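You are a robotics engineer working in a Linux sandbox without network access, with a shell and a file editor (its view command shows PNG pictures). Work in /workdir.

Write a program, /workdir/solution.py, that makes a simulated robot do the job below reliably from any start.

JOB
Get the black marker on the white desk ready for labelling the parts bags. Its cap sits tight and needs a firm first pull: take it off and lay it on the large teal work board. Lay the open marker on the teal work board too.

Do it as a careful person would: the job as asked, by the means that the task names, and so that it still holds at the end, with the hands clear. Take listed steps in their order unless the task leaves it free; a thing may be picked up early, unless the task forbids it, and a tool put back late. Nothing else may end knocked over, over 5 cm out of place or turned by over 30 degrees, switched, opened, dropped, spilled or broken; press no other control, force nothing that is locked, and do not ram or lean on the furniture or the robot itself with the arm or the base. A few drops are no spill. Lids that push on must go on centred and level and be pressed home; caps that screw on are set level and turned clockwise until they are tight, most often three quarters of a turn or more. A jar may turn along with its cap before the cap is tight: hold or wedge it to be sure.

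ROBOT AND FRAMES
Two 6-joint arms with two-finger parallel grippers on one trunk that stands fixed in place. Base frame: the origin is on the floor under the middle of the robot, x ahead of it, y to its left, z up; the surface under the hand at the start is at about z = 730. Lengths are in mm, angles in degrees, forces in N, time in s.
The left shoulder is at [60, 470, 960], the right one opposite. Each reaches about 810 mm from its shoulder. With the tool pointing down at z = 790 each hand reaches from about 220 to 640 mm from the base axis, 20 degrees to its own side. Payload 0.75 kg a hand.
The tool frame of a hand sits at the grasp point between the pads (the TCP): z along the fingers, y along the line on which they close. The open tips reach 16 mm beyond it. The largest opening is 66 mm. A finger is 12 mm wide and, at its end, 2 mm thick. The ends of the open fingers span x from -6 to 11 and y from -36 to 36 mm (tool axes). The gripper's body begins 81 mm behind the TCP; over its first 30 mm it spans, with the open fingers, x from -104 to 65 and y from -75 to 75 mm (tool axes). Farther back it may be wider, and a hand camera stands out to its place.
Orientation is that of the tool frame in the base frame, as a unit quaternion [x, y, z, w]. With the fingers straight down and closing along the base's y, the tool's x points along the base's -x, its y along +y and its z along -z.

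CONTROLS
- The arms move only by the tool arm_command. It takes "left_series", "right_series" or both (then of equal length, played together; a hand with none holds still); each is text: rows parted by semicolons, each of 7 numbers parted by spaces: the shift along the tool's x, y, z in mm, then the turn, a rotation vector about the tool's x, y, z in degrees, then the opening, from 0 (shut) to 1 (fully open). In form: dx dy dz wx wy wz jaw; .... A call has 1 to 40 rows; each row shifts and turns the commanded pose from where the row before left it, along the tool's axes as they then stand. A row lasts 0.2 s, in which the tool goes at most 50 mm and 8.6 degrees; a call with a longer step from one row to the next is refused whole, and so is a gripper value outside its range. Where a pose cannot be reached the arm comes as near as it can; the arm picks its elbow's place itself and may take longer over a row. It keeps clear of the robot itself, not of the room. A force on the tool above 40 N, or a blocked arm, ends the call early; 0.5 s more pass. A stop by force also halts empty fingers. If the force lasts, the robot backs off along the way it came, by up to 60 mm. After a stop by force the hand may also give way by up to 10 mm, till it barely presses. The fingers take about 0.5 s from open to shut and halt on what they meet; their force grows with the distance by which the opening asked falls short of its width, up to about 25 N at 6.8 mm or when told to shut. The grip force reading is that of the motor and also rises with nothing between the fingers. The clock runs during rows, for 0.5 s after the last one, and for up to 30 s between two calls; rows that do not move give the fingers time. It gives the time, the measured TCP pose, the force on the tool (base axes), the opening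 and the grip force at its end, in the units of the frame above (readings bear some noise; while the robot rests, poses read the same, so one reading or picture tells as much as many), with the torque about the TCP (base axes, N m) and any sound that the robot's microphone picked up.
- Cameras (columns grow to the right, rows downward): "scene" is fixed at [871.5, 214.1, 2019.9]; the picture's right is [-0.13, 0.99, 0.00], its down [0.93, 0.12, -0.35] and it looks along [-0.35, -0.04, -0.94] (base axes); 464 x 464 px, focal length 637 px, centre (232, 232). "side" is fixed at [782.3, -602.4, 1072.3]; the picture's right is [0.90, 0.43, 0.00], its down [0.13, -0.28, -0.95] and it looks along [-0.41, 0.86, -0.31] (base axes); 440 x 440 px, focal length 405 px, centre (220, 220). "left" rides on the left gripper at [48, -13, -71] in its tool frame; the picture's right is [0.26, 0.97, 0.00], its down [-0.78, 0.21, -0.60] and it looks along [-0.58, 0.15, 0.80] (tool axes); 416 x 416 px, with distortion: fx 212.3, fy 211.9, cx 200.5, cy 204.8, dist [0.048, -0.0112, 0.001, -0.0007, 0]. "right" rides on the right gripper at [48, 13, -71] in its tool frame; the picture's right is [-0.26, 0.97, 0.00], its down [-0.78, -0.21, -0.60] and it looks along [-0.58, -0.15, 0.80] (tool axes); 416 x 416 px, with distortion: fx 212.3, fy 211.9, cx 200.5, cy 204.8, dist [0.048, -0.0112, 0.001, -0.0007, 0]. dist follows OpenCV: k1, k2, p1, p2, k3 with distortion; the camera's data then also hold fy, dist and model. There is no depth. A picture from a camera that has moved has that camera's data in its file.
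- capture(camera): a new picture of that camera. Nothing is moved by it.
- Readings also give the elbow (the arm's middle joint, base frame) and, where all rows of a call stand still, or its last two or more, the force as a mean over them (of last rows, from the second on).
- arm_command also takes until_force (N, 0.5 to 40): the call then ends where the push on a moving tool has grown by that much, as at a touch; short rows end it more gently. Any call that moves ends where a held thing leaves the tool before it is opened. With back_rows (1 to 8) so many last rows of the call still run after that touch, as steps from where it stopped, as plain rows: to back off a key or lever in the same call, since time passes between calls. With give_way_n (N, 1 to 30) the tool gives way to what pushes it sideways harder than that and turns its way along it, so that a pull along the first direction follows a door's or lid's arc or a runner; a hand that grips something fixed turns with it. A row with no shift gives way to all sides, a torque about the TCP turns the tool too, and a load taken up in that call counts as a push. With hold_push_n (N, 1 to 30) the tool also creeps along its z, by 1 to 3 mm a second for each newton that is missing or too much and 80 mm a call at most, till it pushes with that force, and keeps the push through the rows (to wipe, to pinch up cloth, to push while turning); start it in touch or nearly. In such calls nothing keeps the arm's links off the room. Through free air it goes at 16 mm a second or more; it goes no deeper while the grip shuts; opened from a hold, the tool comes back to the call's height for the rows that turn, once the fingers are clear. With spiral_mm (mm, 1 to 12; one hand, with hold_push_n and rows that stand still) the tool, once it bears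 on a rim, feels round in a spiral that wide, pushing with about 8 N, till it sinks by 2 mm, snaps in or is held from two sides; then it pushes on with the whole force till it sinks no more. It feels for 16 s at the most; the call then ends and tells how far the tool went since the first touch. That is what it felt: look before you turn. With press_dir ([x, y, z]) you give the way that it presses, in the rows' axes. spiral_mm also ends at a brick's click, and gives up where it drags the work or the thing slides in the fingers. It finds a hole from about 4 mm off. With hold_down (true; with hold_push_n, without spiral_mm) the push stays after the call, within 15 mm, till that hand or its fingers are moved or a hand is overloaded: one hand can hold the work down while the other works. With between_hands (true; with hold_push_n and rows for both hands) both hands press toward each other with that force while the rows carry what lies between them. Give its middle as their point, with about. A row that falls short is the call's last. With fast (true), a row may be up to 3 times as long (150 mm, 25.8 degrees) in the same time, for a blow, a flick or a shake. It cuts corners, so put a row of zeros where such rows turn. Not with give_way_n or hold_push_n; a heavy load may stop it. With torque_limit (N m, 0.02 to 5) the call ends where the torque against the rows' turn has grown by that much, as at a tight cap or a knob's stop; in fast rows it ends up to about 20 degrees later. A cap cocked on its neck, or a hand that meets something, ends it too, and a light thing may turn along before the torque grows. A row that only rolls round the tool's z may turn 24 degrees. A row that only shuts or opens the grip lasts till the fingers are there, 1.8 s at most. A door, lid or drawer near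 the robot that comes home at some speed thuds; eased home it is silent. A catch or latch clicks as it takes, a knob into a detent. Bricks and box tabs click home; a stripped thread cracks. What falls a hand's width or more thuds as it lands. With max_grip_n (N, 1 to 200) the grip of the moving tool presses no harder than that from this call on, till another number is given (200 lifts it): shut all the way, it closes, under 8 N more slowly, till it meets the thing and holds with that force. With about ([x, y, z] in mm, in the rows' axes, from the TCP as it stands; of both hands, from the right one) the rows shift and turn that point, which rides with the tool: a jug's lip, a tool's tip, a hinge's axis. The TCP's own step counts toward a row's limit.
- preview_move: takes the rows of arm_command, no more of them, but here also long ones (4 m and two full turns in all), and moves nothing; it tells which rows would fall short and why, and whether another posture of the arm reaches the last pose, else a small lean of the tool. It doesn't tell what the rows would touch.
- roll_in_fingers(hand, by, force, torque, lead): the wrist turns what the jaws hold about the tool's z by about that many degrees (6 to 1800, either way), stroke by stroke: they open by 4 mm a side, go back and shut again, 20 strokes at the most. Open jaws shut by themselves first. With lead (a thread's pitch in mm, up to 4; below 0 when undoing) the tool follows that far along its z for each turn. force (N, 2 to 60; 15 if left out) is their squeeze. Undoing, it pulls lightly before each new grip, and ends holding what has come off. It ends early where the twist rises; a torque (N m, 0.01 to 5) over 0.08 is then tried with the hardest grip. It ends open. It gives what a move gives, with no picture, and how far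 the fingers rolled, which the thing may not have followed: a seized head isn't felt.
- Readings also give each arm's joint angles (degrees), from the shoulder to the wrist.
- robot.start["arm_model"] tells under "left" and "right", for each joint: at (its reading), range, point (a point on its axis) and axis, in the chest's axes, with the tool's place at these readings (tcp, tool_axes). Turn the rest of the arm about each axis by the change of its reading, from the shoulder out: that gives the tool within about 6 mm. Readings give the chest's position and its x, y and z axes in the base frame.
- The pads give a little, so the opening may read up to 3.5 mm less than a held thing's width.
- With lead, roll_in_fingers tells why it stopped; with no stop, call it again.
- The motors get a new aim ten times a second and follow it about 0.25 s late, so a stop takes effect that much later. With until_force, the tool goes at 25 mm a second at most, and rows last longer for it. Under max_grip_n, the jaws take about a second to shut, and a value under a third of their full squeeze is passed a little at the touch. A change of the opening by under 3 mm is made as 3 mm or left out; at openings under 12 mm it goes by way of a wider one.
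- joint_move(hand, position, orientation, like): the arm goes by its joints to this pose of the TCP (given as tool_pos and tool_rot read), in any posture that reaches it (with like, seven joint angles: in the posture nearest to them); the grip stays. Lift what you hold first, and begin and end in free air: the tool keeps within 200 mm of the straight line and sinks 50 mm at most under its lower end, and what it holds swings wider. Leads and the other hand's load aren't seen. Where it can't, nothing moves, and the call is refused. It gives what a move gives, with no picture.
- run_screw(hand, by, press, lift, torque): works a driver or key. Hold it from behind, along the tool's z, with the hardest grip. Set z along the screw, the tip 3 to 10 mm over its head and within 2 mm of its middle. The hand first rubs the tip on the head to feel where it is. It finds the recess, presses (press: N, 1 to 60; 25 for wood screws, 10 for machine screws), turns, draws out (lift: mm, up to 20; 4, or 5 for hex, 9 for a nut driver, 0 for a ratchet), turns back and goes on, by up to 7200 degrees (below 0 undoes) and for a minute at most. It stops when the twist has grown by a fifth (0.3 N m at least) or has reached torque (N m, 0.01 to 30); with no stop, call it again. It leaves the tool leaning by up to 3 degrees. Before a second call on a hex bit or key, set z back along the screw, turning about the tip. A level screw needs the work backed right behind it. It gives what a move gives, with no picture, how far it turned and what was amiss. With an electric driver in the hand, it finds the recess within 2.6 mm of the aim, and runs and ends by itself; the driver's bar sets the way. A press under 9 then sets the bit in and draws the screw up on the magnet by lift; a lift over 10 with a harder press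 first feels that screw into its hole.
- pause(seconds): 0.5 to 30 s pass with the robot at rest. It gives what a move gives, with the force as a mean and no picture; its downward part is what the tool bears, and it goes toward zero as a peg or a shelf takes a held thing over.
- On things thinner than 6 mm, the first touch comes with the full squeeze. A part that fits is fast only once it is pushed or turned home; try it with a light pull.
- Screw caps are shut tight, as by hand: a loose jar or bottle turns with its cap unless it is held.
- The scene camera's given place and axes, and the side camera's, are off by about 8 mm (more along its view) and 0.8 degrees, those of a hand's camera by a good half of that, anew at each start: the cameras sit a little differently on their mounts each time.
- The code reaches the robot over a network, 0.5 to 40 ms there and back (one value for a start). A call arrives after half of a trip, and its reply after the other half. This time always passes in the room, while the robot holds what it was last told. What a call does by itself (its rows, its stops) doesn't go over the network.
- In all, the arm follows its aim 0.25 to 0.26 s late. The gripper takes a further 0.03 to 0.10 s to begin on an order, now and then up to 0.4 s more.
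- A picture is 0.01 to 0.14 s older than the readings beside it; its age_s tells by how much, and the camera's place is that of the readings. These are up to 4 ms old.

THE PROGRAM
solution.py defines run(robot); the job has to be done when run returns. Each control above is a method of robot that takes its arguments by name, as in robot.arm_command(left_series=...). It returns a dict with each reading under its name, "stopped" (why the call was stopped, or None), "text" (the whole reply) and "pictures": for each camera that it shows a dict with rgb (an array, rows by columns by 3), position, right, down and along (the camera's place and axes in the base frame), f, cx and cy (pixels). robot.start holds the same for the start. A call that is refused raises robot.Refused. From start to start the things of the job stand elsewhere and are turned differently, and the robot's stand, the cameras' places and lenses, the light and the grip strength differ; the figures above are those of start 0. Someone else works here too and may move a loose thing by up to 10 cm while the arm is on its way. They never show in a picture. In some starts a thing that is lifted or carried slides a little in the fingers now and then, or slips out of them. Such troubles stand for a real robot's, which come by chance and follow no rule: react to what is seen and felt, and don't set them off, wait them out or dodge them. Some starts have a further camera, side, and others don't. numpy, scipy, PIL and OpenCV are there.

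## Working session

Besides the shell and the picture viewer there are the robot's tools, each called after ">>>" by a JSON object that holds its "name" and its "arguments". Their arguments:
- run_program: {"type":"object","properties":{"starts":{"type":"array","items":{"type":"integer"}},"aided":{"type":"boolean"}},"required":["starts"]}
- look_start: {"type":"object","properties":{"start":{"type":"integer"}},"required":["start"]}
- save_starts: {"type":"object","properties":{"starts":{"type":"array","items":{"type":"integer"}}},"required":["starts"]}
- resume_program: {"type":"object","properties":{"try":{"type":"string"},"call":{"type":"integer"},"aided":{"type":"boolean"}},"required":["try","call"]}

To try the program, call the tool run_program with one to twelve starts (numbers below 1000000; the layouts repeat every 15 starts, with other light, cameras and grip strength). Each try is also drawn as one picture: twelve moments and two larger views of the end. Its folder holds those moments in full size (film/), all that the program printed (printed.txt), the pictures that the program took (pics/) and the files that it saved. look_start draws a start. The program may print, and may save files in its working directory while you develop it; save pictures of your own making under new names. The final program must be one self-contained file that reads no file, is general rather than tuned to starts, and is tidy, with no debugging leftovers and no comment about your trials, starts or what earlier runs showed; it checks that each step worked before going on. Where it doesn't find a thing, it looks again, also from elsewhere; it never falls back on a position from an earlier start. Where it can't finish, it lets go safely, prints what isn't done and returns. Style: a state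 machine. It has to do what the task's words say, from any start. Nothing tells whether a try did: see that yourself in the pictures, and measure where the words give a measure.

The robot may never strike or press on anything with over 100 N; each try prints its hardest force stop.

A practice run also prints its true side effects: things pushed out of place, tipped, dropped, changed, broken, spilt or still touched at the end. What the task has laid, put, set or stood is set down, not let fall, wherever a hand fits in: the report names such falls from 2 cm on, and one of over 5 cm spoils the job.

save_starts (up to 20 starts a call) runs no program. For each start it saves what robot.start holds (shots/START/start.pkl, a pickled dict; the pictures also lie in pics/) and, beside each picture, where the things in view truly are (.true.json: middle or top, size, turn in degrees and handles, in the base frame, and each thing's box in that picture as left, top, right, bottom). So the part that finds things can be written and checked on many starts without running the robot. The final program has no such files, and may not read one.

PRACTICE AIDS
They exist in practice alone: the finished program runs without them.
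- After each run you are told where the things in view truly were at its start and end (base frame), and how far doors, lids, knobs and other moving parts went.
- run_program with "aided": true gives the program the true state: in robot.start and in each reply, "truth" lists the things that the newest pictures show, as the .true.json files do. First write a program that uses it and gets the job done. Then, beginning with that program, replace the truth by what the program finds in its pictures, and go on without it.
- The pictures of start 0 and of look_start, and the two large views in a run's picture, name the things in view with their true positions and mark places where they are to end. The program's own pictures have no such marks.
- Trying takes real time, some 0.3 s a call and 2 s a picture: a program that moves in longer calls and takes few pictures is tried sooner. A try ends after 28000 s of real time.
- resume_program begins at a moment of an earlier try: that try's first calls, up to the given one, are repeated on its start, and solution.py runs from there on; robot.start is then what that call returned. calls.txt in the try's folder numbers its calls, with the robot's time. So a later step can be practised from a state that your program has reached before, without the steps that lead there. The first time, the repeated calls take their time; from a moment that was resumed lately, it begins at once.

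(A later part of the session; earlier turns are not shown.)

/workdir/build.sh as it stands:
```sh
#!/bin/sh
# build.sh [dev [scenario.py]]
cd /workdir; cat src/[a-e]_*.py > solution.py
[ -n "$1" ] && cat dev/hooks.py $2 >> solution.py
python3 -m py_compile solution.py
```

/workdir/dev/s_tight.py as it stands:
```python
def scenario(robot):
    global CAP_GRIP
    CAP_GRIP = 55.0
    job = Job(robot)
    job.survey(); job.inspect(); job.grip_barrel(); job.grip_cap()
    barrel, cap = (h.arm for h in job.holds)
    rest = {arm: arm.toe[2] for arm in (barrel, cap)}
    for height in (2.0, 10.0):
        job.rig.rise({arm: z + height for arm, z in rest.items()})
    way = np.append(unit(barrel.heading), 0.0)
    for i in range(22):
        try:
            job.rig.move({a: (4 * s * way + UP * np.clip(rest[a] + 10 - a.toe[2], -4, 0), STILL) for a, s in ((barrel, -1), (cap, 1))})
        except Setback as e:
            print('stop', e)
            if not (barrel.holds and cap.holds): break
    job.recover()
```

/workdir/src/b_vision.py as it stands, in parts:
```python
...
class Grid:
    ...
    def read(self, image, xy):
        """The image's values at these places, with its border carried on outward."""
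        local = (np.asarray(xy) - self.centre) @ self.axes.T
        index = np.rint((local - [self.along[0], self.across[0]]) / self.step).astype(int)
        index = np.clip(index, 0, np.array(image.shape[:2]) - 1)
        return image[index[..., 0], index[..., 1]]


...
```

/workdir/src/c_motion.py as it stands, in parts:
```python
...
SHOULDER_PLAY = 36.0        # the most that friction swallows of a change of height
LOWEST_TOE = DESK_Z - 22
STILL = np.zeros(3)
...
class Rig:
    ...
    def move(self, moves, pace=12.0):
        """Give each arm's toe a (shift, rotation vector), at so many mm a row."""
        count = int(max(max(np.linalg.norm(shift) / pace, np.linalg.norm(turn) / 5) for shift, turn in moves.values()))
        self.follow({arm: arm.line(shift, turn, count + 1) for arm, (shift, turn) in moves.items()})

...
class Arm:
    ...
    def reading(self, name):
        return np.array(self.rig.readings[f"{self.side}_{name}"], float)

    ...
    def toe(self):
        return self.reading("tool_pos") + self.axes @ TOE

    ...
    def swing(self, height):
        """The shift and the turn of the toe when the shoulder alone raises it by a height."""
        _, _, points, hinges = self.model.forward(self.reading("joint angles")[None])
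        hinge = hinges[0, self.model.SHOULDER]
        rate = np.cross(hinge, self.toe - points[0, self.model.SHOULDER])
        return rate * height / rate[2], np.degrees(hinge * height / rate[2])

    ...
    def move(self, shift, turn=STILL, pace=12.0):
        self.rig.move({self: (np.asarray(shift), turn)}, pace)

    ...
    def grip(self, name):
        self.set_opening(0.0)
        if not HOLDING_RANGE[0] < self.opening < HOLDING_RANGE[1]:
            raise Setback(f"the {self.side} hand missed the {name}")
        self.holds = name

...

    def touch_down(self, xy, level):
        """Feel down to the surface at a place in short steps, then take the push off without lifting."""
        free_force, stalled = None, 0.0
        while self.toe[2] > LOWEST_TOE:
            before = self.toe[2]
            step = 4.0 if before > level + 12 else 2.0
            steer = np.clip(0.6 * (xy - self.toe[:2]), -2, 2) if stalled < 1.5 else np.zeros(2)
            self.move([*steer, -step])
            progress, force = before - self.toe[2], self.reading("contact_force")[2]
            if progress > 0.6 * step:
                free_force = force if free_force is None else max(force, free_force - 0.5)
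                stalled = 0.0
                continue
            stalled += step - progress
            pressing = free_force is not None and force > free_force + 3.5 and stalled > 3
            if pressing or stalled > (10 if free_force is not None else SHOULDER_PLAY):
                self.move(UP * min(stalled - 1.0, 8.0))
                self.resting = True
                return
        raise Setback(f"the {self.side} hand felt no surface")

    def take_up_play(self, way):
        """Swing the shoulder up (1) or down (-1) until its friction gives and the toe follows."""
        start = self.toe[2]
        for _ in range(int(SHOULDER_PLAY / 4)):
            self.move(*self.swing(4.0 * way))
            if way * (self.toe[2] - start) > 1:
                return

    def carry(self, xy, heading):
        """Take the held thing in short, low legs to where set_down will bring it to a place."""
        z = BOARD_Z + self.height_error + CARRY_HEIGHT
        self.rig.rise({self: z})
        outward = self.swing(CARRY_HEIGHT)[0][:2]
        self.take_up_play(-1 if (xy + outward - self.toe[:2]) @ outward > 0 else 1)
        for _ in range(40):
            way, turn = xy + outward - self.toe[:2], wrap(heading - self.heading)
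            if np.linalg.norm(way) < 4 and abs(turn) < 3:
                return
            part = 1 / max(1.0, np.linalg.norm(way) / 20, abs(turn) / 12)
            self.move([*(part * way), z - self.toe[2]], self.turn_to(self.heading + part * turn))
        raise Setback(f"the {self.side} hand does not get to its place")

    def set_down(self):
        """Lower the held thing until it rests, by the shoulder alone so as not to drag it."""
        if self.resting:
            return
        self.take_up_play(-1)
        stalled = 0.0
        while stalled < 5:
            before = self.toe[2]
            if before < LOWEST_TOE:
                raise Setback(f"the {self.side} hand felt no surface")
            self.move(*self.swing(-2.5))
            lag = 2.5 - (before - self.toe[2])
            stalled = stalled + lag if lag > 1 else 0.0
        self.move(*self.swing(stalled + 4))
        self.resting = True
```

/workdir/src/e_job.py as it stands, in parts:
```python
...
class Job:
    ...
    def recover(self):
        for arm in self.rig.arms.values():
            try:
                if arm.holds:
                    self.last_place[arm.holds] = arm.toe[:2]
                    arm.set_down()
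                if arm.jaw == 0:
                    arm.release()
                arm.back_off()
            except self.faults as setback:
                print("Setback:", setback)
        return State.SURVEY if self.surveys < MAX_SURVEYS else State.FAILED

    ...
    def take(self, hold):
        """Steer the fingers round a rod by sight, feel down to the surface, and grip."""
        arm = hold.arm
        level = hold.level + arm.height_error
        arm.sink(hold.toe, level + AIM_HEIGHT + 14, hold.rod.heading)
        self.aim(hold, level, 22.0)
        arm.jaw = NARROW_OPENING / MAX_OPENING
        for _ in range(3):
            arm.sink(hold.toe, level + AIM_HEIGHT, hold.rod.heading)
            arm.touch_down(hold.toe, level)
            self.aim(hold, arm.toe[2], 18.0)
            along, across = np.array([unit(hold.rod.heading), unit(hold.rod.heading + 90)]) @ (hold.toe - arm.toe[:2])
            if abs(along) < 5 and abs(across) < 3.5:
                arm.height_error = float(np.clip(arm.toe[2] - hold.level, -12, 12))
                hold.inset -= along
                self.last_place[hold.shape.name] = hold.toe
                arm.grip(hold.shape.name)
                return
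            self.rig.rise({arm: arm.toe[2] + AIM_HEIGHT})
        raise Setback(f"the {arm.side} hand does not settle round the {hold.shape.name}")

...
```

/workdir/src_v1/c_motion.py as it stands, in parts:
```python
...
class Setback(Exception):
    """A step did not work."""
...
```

>>> {"name": "run_program", "arguments": {"starts": [0], "aided": true}}

```text
start 0: the program ran to its end; ended at 79 s after 95 calls; force stops 1, the hardest at 42 N; side effects: marker is still touched; picture: runs/006_start0/film.png
truly, at the start (base frame, mm): black marker middle [391.0, 14.0, 735.0], turned 0.0 degrees; work board middle [617.0, 199.0, 736.0], turned -92.0 degrees; open plastic bag middle [499.0, 345.0, 789.0]; small plastic bag middle [508.0, 245.0, 744.0]; small plastic bag middle [513.0, 162.0, 744.0]; marker cap middle [391.0, 72.0, 736.0], turned 0.0 degrees; remote back cover middle [530.0, -135.0, 742.0], turned 170.0 degrees; car remote middle [537.0, -136.0, 735.0], turned 170.0 degrees; remote back cover middle [560.0, -225.0, 742.0], turned -170.0 degrees; car remote middle [567.0, -224.0, 735.0], turned -170.0 degrees; bag of spare parts middle [700.0, 325.0, 772.0]; remote back cover middle [625.0, -115.0, 742.0], turned 94.0 degrees; new remote shell middle [625.0, -122.0, 735.0], turned 94.0 degrees; coin cell middle [492.0, -365.0, 736.0], turned -90.0 degrees; plastic job tag middle [632.0, -230.0, 731.0], turned -94.0 degrees; cell tray middle [490.0, -395.0, 733.0], turned 90.0 degrees
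truly, at the end (base frame, mm): black marker middle [392.0, 16.0, 735.0], turned 1.0 degrees; work board middle [617.0, 199.0, 736.0], turned -92.0 degrees; marker cap middle [392.0, 74.0, 737.0], turned 1.0 degrees; small plastic bag middle [513.0, 162.0, 744.0]; remote back cover middle [530.0, -135.0, 742.0], turned 170.0 degrees; car remote middle [537.0, -136.0, 735.0], turned 170.0 degrees; small plastic bag middle [508.0, 245.0, 744.0]; remote back cover middle [625.0, -115.0, 742.0], turned 94.0 degrees; new remote shell middle [625.0, -122.0, 735.0], turned 94.0 degrees; remote back cover middle [560.0, -225.0, 742.0], turned -170.0 degrees; car remote middle [567.0, -224.0, 735.0], turned -170.0 degrees; plastic job tag middle [632.0, -230.0, 731.0], turned -94.0 degrees; open plastic bag middle [499.0, 345.0, 789.0]; plastic job tag middle [679.0, -218.0, 731.0], turned -87.0 degrees; coin cell middle [492.0, -365.0, 736.0], turned -90.0 degrees; cell tray middle [490.0, -395.0, 733.0], turned 90.0 degrees
truly, parts that move: signal tester button slides from 0 (shut) to 2 (open) mm: -0 at the start, -0 to -0 on the way, -0 at the end
Traceback (most recent call last):
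  File "solution.py", line 1146, in run
    if 'scenario' in globals(): scenario(p)
                                ~~~~~~~~^^^
  File "solution.py", line 1156, in scenario
    job.survey(); job.inspect(); job.grip_barrel(); job.grip_cap()
                                                    ~~~~~~~~~~~~^^
  File "solution.py", line 961, in grip_cap
    self.take(cap)
    ~~~~~~~~~^^^^^
  File "solution.py", line 1070, in take
    arm.grip(hold.shape.name)
    ~~~~~~~~^^^^^^^^^^^^^^^^^
  File "solution.py", line 525, in grip
    self.set_opening(0.0)
    ~~~~~~~~~~~~~~~~^^^^^
  File "solution.py", line 522, in set_opening
    self.rig.follow({self: self.line(STILL, STILL, 2)})
    ~~~~~~~~~~~~~~~^^^^^^^^^^^^^^^^^^^^^^^^^^^^^^^^^^^^
  File "solution.py", line 405, in follow
    raise Setback(reply["stopped"])
<run_path>.Setback: stopped in row 1 (left hand): the force on the tool passed its limit at 42 N (the readings are from after the stop); the commanded pose is now the measured one
```

```bash
cd /workdir; sed -n '/^ *#\? *[0-9]* capture left/,$p' runs/006_start0/trace.txt | cut -c1-200 | tail -75; wc -l solution.py
```

```text
    # 50 capture left log 50
    > camera_offset (array([-5. , -5. , -4.5]), 0.7933804885235928) (0.2s)
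    > aim [c=[391.9  23.6] h=-92.1 L=136.5 w=10.0 ew=[11.4 20.5] free=(True, True) q=0.82] want=[392.4  36.8] miss=[8.6 0.9] (0.3s)
    #51 l t=46.9 d=[  9.3  -0.  -58.6] toe=[392.9  33.  785.9] h=-92.0 ln=35.3 rl=-0.1 F=[-11.4   9.6   3.7] w=66.0 g=0.1 
    #52 l t=47.8 d=[ -0.4   3.7 -15.9] toe=[395.5  34.  773.7] h=-92.5 ln=35.8 rl=-0.3 F=[ 3.7 -3.3  4.8] w=66.0 g=0.1 
    #53 l t=48.6 d=[-3.1  2.9 -3.7] toe=[392.8  36.6 769.5] h=-92.4 ln=35.9 rl=-0.4 F=[ 3.7 -2.8  4.8] w=66.0 g=0.1 
    # 54 capture left log 54
    > camera_offset (array([-5. , -4.2, -2.5]), 0.7967180848138185) (0.2s)
    > aim [c=[388.3   8.1] h=-92.3 L=162.5 w=10.0 ew=[11.1 11. ] free=(True, False) q=0.67] want=[389.3  34.3] miss=[-3.5 -2.3] (0.2s)
    #55 l t=49.8 d=[ -3.4  -2.3 -13.5] toe=[390.8  36.1 757.4] h=-92.1 ln=36.0 rl=-0.6 F=[ 4.2 -2.1  4.5] w=31.9 g=0.0 
    #56 l t=50.5 d=[-0.9 -1.  -4. ] toe=[388.8  36.1 751. ] h=-91.9 ln=35.8 rl=-0.3 F=[-1.9  3.8  5.9] w=31.9 g=0.0 
    #57 l t=51.2 d=[ 0.3 -1.1 -4. ] toe=[387.8  36.  746.3] h=-91.7 ln=35.7 rl=-0.1 F=[-3.9  5.4  6.5] w=31.9 g=0.0 
    #58 l t=52.0 d=[ 0.9 -1.  -4. ] toe=[386.8  36.8 740.8] h=-91.6 ln=35.5 rl=0.1 F=[-8.5  9.   5.7] w=31.9 g=0.2 
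    #59 l t=52.7 d=[ 1.5 -1.5 -2. ] toe=[388.6  35.2 738.7] h=-91.7 ln=35.6 rl=-0.0 F=[-9.1 10.9  6.5] w=31.9 g=0.1 
    #60 l t=53.5 d=[ 0.4 -0.5 -2. ] toe=[388.8  34.6 736.6] h=-91.6 ln=35.6 rl=-0.0 F=[-8.5  9.   6.9] w=31.9 g=0.1 
    #61 l t=54.2 d=[ 0.3 -0.2 -2. ] toe=[388.9  33.9 734.2] h=-91.6 ln=35.5 rl=0.1 F=[-8.7  9.8  7. ] w=31.9 g=0.1 
    #62 l t=54.9 d=[ 0.2  0.2 -2. ] toe=[388.9  33.8 733.4] h=-91.8 ln=35.6 rl=0.0 F=[-7.5  8.4  6.9] w=31.9 g=0.1 
    #63 l t=55.7 d=[ 0.2  0.3 -2. ] toe=[388.9  34.1 731.5] h=-91.8 ln=35.5 rl=0.0 F=[-8.9  8.5  7.1] w=31.9 g=0.1 
    #64 l t=56.4 d=[ 0.2  0.1 -2. ] toe=[388.5  34.3 729.2] h=-91.8 ln=35.5 rl=0.0 F=[-8.7  8.3  8. ] w=31.9 g=0.1 
    #65 l t=57.1 d=[ 0.5  0.  -2. ] toe=[388.8  34.3 727. ] h=-91.7 ln=35.4 rl=0.1 F=[-9.9  9.2  7.7] w=31.9 g=0.0 
    #66 l t=57.9 d=[ 0.3 -0.  -2. ] toe=[389.   34.  725.5] h=-91.8 ln=35.5 rl=0.0 F=[-9.6  9.9  7.9] w=31.9 g=0.1 
    #67 l t=58.6 d=[ 0.2  0.2 -2. ] toe=[390.2  33.3 725.3] h=-91.9 ln=35.7 rl=-0.2 F=[-11.8  11.   10.5] w=31.5 g=0.0 
    #68 l t=59.4 d=[ 0. -0. -2.] toe=[391.3  32.6 725.2] h=-92.1 ln=35.8 rl=-0.3 F=[-13.1  12.7  14.3] w=31.2 g=0.1 
    #69 l t=60.1 d=[-0.  -0.   2.8] toe=[391.4  32.4 725.2] h=-92.1 ln=35.8 rl=-0.3 F=[-9.   7.8  8.6] w=31.3 g=0.0 
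    # 70 capture left log 70
    > aim [c=[387.4  23.6] h=-92.2 L=135.0 w=10.8 ew=[12.4 18.4] free=(True, False) q=0.84] want=[387.9  36.1] miss=[-3.5  3.7] (0.1s)
    #71 l t=61.1 d=[ 6.2 -5.8 19.7] toe=[392.   33.  725.8] h=-92.1 ln=35.6 rl=-0.1 F=[-4.5  2.2 -5.3] w=31.9 g=0.0 
    #72 l t=62.1 d=[ 5.6 -5.2 20. ] toe=[398.1  28.  742.8] h=-93.2 ln=36.9 rl=-1.7 F=[ 1.3 -2.4 -7.9] w=31.9 g=0.1 
    #73 l t=62.8 d=[-0.   0.   8.4] toe=[399.1  26.  752.6] h=-93.3 ln=37.2 rl=-1.9 F=[ 3.9 -5.1 -9.6] w=31.9 g=0.1 
    #74 l t=63.8 d=[-10.8   9.5   0.7] toe=[391.7  35.  755.9] h=-92.3 ln=35.2 rl=-0.7 F=[ 11.3 -10.3 -10.4] w=31.9 g=0.1 
    #75 l t=64.5 d=[-3.8  1.1  0. ] toe=[386.3  36.9 755. ] h=-92.2 ln=35.1 rl=-0.4 F=[ 13.1 -10.8  -8.7] w=31.9 g=0.0 
    #76 l t=65.2 d=[ 1.  -0.5 -4. ] toe=[386.2  36.5 755.3] h=-92.2 ln=35.1 rl=-0.5 F=[-0.9  0.6 -3.2] w=31.9 g=0.2 
    #77 l t=66.0 d=[ 0. -0. -4.] toe=[387.   35.5 756.4] h=-92.6 ln=35.5 rl=-0.7 F=[-4.   4.8  0.9] w=31.9 g=0.1 
    #78 l t=66.7 d=[ 0. -0. -4.] toe=[388.4  33.9 757.4] h=-92.8 ln=35.9 rl=-1.1 F=[-3.1  4.8  4.2] w=31.9 g=0.1 
    #79 l t=67.4 d=[ 0. -0. -4.] toe=[389.6  32.6 757.4] h=-93.2 ln=36.1 rl=-1.6 F=[-2.9  3.   4.4] w=31.9 g=0.1 
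    #80 l t=68.2 d=[-0. -0. -4.] toe=[389.1  32.9 753.3] h=-93.2 ln=36.2 rl=-1.5 F=[-5.   4.1  6.2] w=31.9 g=0.0 
    #81 l t=68.9 d=[-0.7  1.9 -4. ] toe=[389.2  32.9 750.2] h=-93.4 ln=36.3 rl=-1.7 F=[-0.3 -0.6  4.3] w=31.9 g=0.0 
    #82 l t=69.7 d=[-0.7  1.9 -4. ] toe=[389.  33. 748.] h=-93.6 ln=36.5 rl=-1.9 F=[ 2.2 -2.6  3.7] w=31.9 g=0.0 
    #83 l t=70.4 d=[-0.  0. -4.] toe=[388.6  33.7 742.9] h=-93.3 ln=36.4 rl=-1.7 F=[0.2 1.2 3.8] w=31.9 g=0.1 
    #84 l t=71.1 d=[-0.4  1.4 -4. ] toe=[388.8  34.4 739.2] h=-93.6 ln=36.5 rl=-1.8 F=[ 1.4 -1.9  4.8] w=31.9 g=0.0 
    #85 l t=71.9 d=[-0.5  1.  -2. ] toe=[388.5  35.8 737.4] h=-93.5 ln=36.5 rl=-1.8 F=[ 2.8 -2.5  3.9] w=31.9 g=0.1 
    #86 l t=72.6 d=[-0.4  0.2 -2. ] toe=[388.2  36.1 735.2] h=-93.6 ln=36.5 rl=-1.9 F=[ 2.8 -2.9  4.2] w=31.9 g=0.0 
    #87 l t=73.3 d=[-0.2  0.  -2. ] toe=[387.9  36.6 733. ] h=-93.5 ln=36.4 rl=-1.9 F=[0.4 0.4 5.1] w=31.9 g=0.0 
    #88 l t=74.1 d=[-0.  -0.3 -2. ] toe=[387.3  37.2 729.2] h=-93.3 ln=36.2 rl=-1.7 F=[-1.3  2.1  5.6] w=31.9 g=0.1 
    #89 l t=74.8 d=[ 0.4 -0.7 -2. ] toe=[387.2  37.7 727.5] h=-93.1 ln=36.3 rl=-1.6 F=[-2.5  3.5  5.8] w=31.9 g=0.1 
    #90 l t=75.6 d=[ 0.4 -1.  -2. ] toe=[387.1  38.1 725.5] h=-93.0 ln=36.2 rl=-1.5 F=[-9.6 10.8 10.5] w=32.2 g=0.5 
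    #91 l t=76.3 d=[ 0.5 -1.2 -2. ] toe=[387.9  37.2 725.7] h=-93.2 ln=36.3 rl=-1.6 F=[-12.4  13.7  12.4] w=32.5 g=1.1 
    #92 l t=77.0 d=[ 0. -0. -2.] toe=[388.9  36.3 725.7] h=-93.3 ln=36.5 rl=-1.8 F=[-11.3  13.5  16.4] w=32.7 g=1.5 
    #93 l t=77.8 d=[ 0.  -0.   3.1] toe=[388.9  36.3 725.5] h=-92.8 ln=36.4 rl=-1.6 F=[-10.3  11.5  11.7] w=32.5 g=1.5 
    # 94 capture left log 94
    > aim [c=[387.3  25.1] h=-92.4 L=130.0 w=10.6 ew=[12.2 16.8] free=(True, False) q=0.89] want=[387.7  35.1] miss=[-1.2 -1.2] (0.1s)
    #95 l t=78.6 d=[0. 0. 0.] toe=[388.1  35.9 725.4] h=-92.7 ln=36.5 rl=-1.3 F=[ 0.5  0.4 -0.8] w=19.8 g=0.0 stopped in row 1 (left hand): the force on the tool passed its limit at 42 N (the readings
Traceback (most recent call last):
  File "solution.py", line 1146, in run
    if 'scenario' in globals(): scenario(p)
                                ~~~~~~~~^^^
  File "solution.py", line 1156, in scenario
    job.survey(); job.inspect(); job.grip_barrel(); job.grip_cap()
                                                    ~~~~~~~~~~~~^^
  File "solution.py", line 961, in grip_cap
    self.take(cap)
    ~~~~~~~~~^^^^^
  File "solution.py", line 1070, in take
    arm.grip(hold.shape.name)
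    ~~~~~~~~^^^^^^^^^^^^^^^^^
  File "solution.py", line 525, in grip
    self.set_opening(0.0)
    ~~~~~~~~~~~~~~~~^^^^^
  File "solution.py", line 522, in set_opening
    self.rig.follow({self: self.line(STILL, STILL, 2)})
    ~~~~~~~~~~~~~~~^^^^^^^^^^^^^^^^^^^^^^^^^^^^^^^^^^^^
  File "solution.py", line 405, in follow
    raise Setback(reply["stopped"])
<run_path>.Setback: stopped in row 1 (left hand): the force on the tool passed its limit at 42 N (the readings are from after the stop); the commanded pose is now the measured one

1168 solution.py
```

View /workdir/runs/006_start0/film.png

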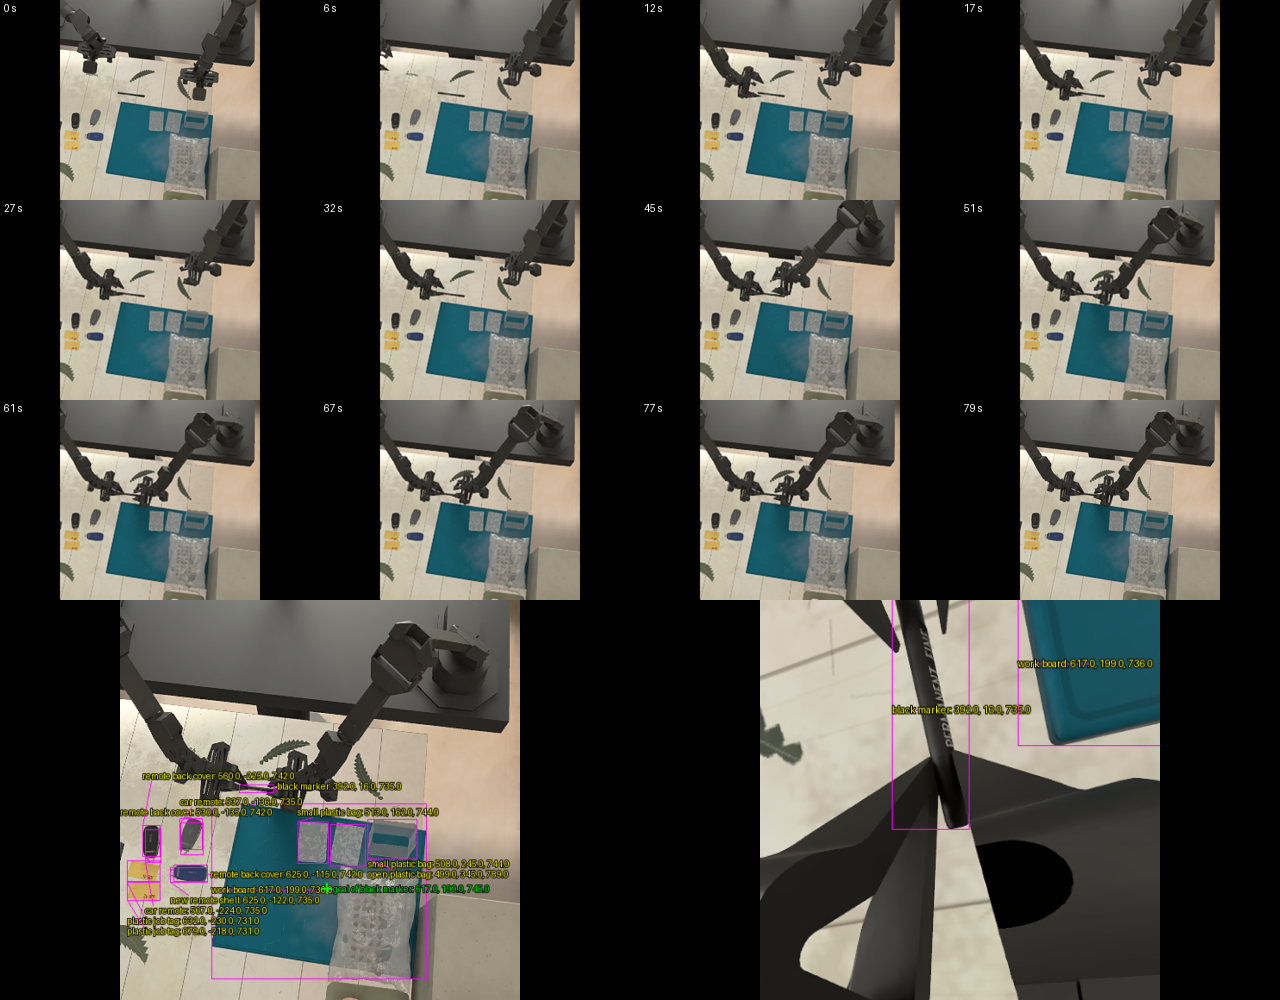

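```bash
cd /workdir; grep -H camera_offset runs/005*/trace.txt | cut -c1-140; grep -c 'aim \[' runs/005*/trace.txt; python3 - <<'E'
s=open('src/c_motion.py').read()
i=s.index('    def touch_down(');j=s.index('    def take_up_play(')
s=s[:i]+s[j:]
i=s.index('    def set_down(')
s=s[:i]+'''    def touch_down(self, xy=None):
        """Feel down in short steps, over a place if one is given, and come to rest without pressing.

        The shoulder alone does the pressing, so that the toe is not dragged over the surface."""
        if self.resting:
            return
        self.take_up_play(-1)
        stalled = 0.0
        while stalled < 5:
            before = self.toe[2]
            if before < LOWEST_TOE:
                raise Setback(f"the {self.side} hand felt no surface")
            if xy is None or stalled:
                self.move(*self.swing(-FEEL_STEP))
            else:
                self.move([*np.clip(0.6 * (xy - self.toe[:2]), -2, 2), -FEEL_STEP])
            lag = FEEL_STEP - (before - self.toe[2])
            stalled = stalled + lag if lag > 0.4 * FEEL_STEP else 0.0
        self.resting, rest = True, self.toe[2]
        self.move(*self.swing(stalled + 4))
        for _ in range(5):
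            if self.reading("contact_force")[2] > -1 and self.toe[2] < rest + 0.7:
                self.move(*self.swing(4.0))
'''
s=s.replace("LOWEST_TOE =","FEEL_STEP = 3.0\nLOWEST_TOE =").replace("where set_down will","where touch_down will")
open('src/c_motion.py','w').write(s)
s=open('src/e_job.py').read()
s=s.replace("arm.set_down()","arm.touch_down()")
s=s.replace("arm.touch_down(hold.toe, level)","arm.touch_down(hold.toe)")
s=s.replace('''                arm.height_error = float(np.clip(arm.toe[2] - hold.level, -12, 12))
                hold.inset -= along
                self.last_place[hold.shape.name] = hold.toe
                arm.grip(hold.shape.name)
''','''                hold.inset -= along
                self.last_place[hold.shape.name] = hold.toe
                arm.grip(hold.shape.name)
                arm.height_error = float(np.clip(arm.toe[2] - hold.level, -12, 12))
''').replace("abs(across) < 3.5","abs(across) < 4")
open('src/e_job.py','w').write(s)
E
./build.sh dev dev/s_tight.py
```

```text
runs/005_start0/trace.txt:    > camera_offset (array([-4.8,  1. ,  7. ]), 0.9066173734969123) (0.1s)
runs/005_start0/trace.txt:    > camera_offset (array([-4.2, -5.8, -6.5]), 0.7886690151922657) (0.2s)
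runs/005_start0/trace.txt:    > camera_offset (array([-4.2, -5.8, -6. ]), 0.8392976552536396) (0.2s)
runs/005_start0/trace.txt:    > camera_offset (array([-6.2, -2.8,  0. ]), 0.8390136719063586) (0.2s)
runs/005_start1/trace.txt:    > camera_offset (array([-0.8, -1.5,  4.2]), 0.9553940073765915) (0.1s)
runs/005_start1/trace.txt:    > camera_offset (array([-1.2, -1. ,  1.8]), 0.7594048125510914) (0.1s)
runs/005_start1/trace.txt:    > camera_offset (array([-0.8, -0.8,  3.2]), 0.9255974006496156) (0.2s)
runs/005_start2/trace.txt:    > camera_offset (array([ 0.5,  0. , -3.8]), 0.8914895923179366) (0.2s)
runs/005_start2/trace.txt:    > camera_offset (array([-2.5,  2.5,  1. ]), 0.8276310959350553) (0.2s)
runs/005_start2/trace.txt:    > camera_offset (array([-2.5,  2.8,  1.2]), 0.7962215094047972) (0.1s)
runs/005_start2/trace.txt:    > camera_offset (array([-3. ,  2.2,  1.8]), 0.8664696536966581) (0.2s)
runs/005_start3/trace.txt:    > camera_offset (array([-4.5, -4.2, -1. ]), 0.876472808197712) (0.1s)
runs/005_start3/trace.txt:    > camera_offset (array([ 3.5, -0.8, -2.8]), 0.8839461963970255) (0.1s)
runs/005_start4/trace.txt:    > camera_offset (array([-2.2,  0.2,  1.5]), 0.9487478580385802) (0.2s)
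runs/005_start4/trace.txt:    > camera_offset (array([ 4.5,  0. , -6. ]), 0.9118985264731364) (0.2s)
runs/005_start5/trace.txt:    > camera_offset (array([-2.2, -3.2,  0.8]), 0.9605427159045251) (0.1s)
runs/005_start5/trace.txt:    > camera_offset (array([-4. ,  2.8,  0.2]), 0.8913669682711339) (0.2s)
runs/005_start0/trace.txt:6
runs/005_start1/trace.txt:5
runs/005_start2/trace.txt:5
runs/005_start3/trace.txt:6
runs/005_start4/trace.txt:5
runs/005_start5/trace.txt:6
```

>>> {"name": "run_program", "arguments": {"starts": [0], "aided": true}}

```text
start 0: the program ran to its end; ended at 102 s after 121 calls; force stops 0; side effects: marker is still touched; picture: runs/007_start0/film.png
truly, at the start (base frame, mm): black marker middle [391.0, 14.0, 735.0], turned 0.0 degrees; work board middle [617.0, 199.0, 736.0], turned -92.0 degrees; open plastic bag middle [499.0, 345.0, 789.0]; small plastic bag middle [508.0, 245.0, 744.0]; small plastic bag middle [513.0, 162.0, 744.0]; marker cap middle [391.0, 72.0, 736.0], turned 0.0 degrees; remote back cover middle [530.0, -135.0, 742.0], turned 170.0 degrees; car remote middle [537.0, -136.0, 735.0], turned 170.0 degrees; remote back cover middle [560.0, -225.0, 742.0], turned -170.0 degrees; car remote middle [567.0, -224.0, 735.0], turned -170.0 degrees; bag of spare parts middle [700.0, 325.0, 772.0]; remote back cover middle [625.0, -115.0, 742.0], turned 94.0 degrees; new remote shell middle [625.0, -122.0, 735.0], turned 94.0 degrees; coin cell middle [492.0, -365.0, 736.0], turned -90.0 degrees; plastic job tag middle [632.0, -230.0, 731.0], turned -94.0 degrees; cell tray middle [490.0, -395.0, 733.0], turned 90.0 degrees
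truly, at the end (base frame, mm): black marker middle [407.0, 50.0, 742.0], turned 5.0 degrees; work board middle [617.0, 199.0, 736.0], turned -92.0 degrees; marker cap middle [406.0, 109.0, 745.0], turned 5.0 degrees; small plastic bag middle [513.0, 162.0, 744.0]; remote back cover middle [530.0, -135.0, 742.0], turned 170.0 degrees; car remote middle [537.0, -136.0, 735.0], turned 170.0 degrees; small plastic bag middle [508.0, 245.0, 744.0]; remote back cover middle [560.0, -225.0, 742.0], turned -170.0 degrees; remote back cover middle [625.0, -115.0, 742.0], turned 94.0 degrees; car remote middle [567.0, -224.0, 735.0], turned -170.0 degrees; new remote shell middle [625.0, -122.0, 735.0], turned 94.0 degrees; open plastic bag middle [499.0, 345.0, 789.0]; plastic job tag middle [632.0, -230.0, 731.0], turned -94.0 degrees; coin cell middle [492.0, -365.0, 736.0], turned -90.0 degrees; plastic job tag middle [679.0, -218.0, 731.0], turned -87.0 degrees; signal tester button middle [636.0, -325.0, 755.0], slid to -0.0 (shut 0.0, open 2.0)
truly, parts that move: signal tester button slides from 0 (shut) to 2 (open) mm: -0 at the start, -0 to -0 on the way, -0 at the end
stop the marker left the right hand
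Setback: stopped in row 1 (right hand): the held thing left the tool; the commanded pose is now the measured one
```

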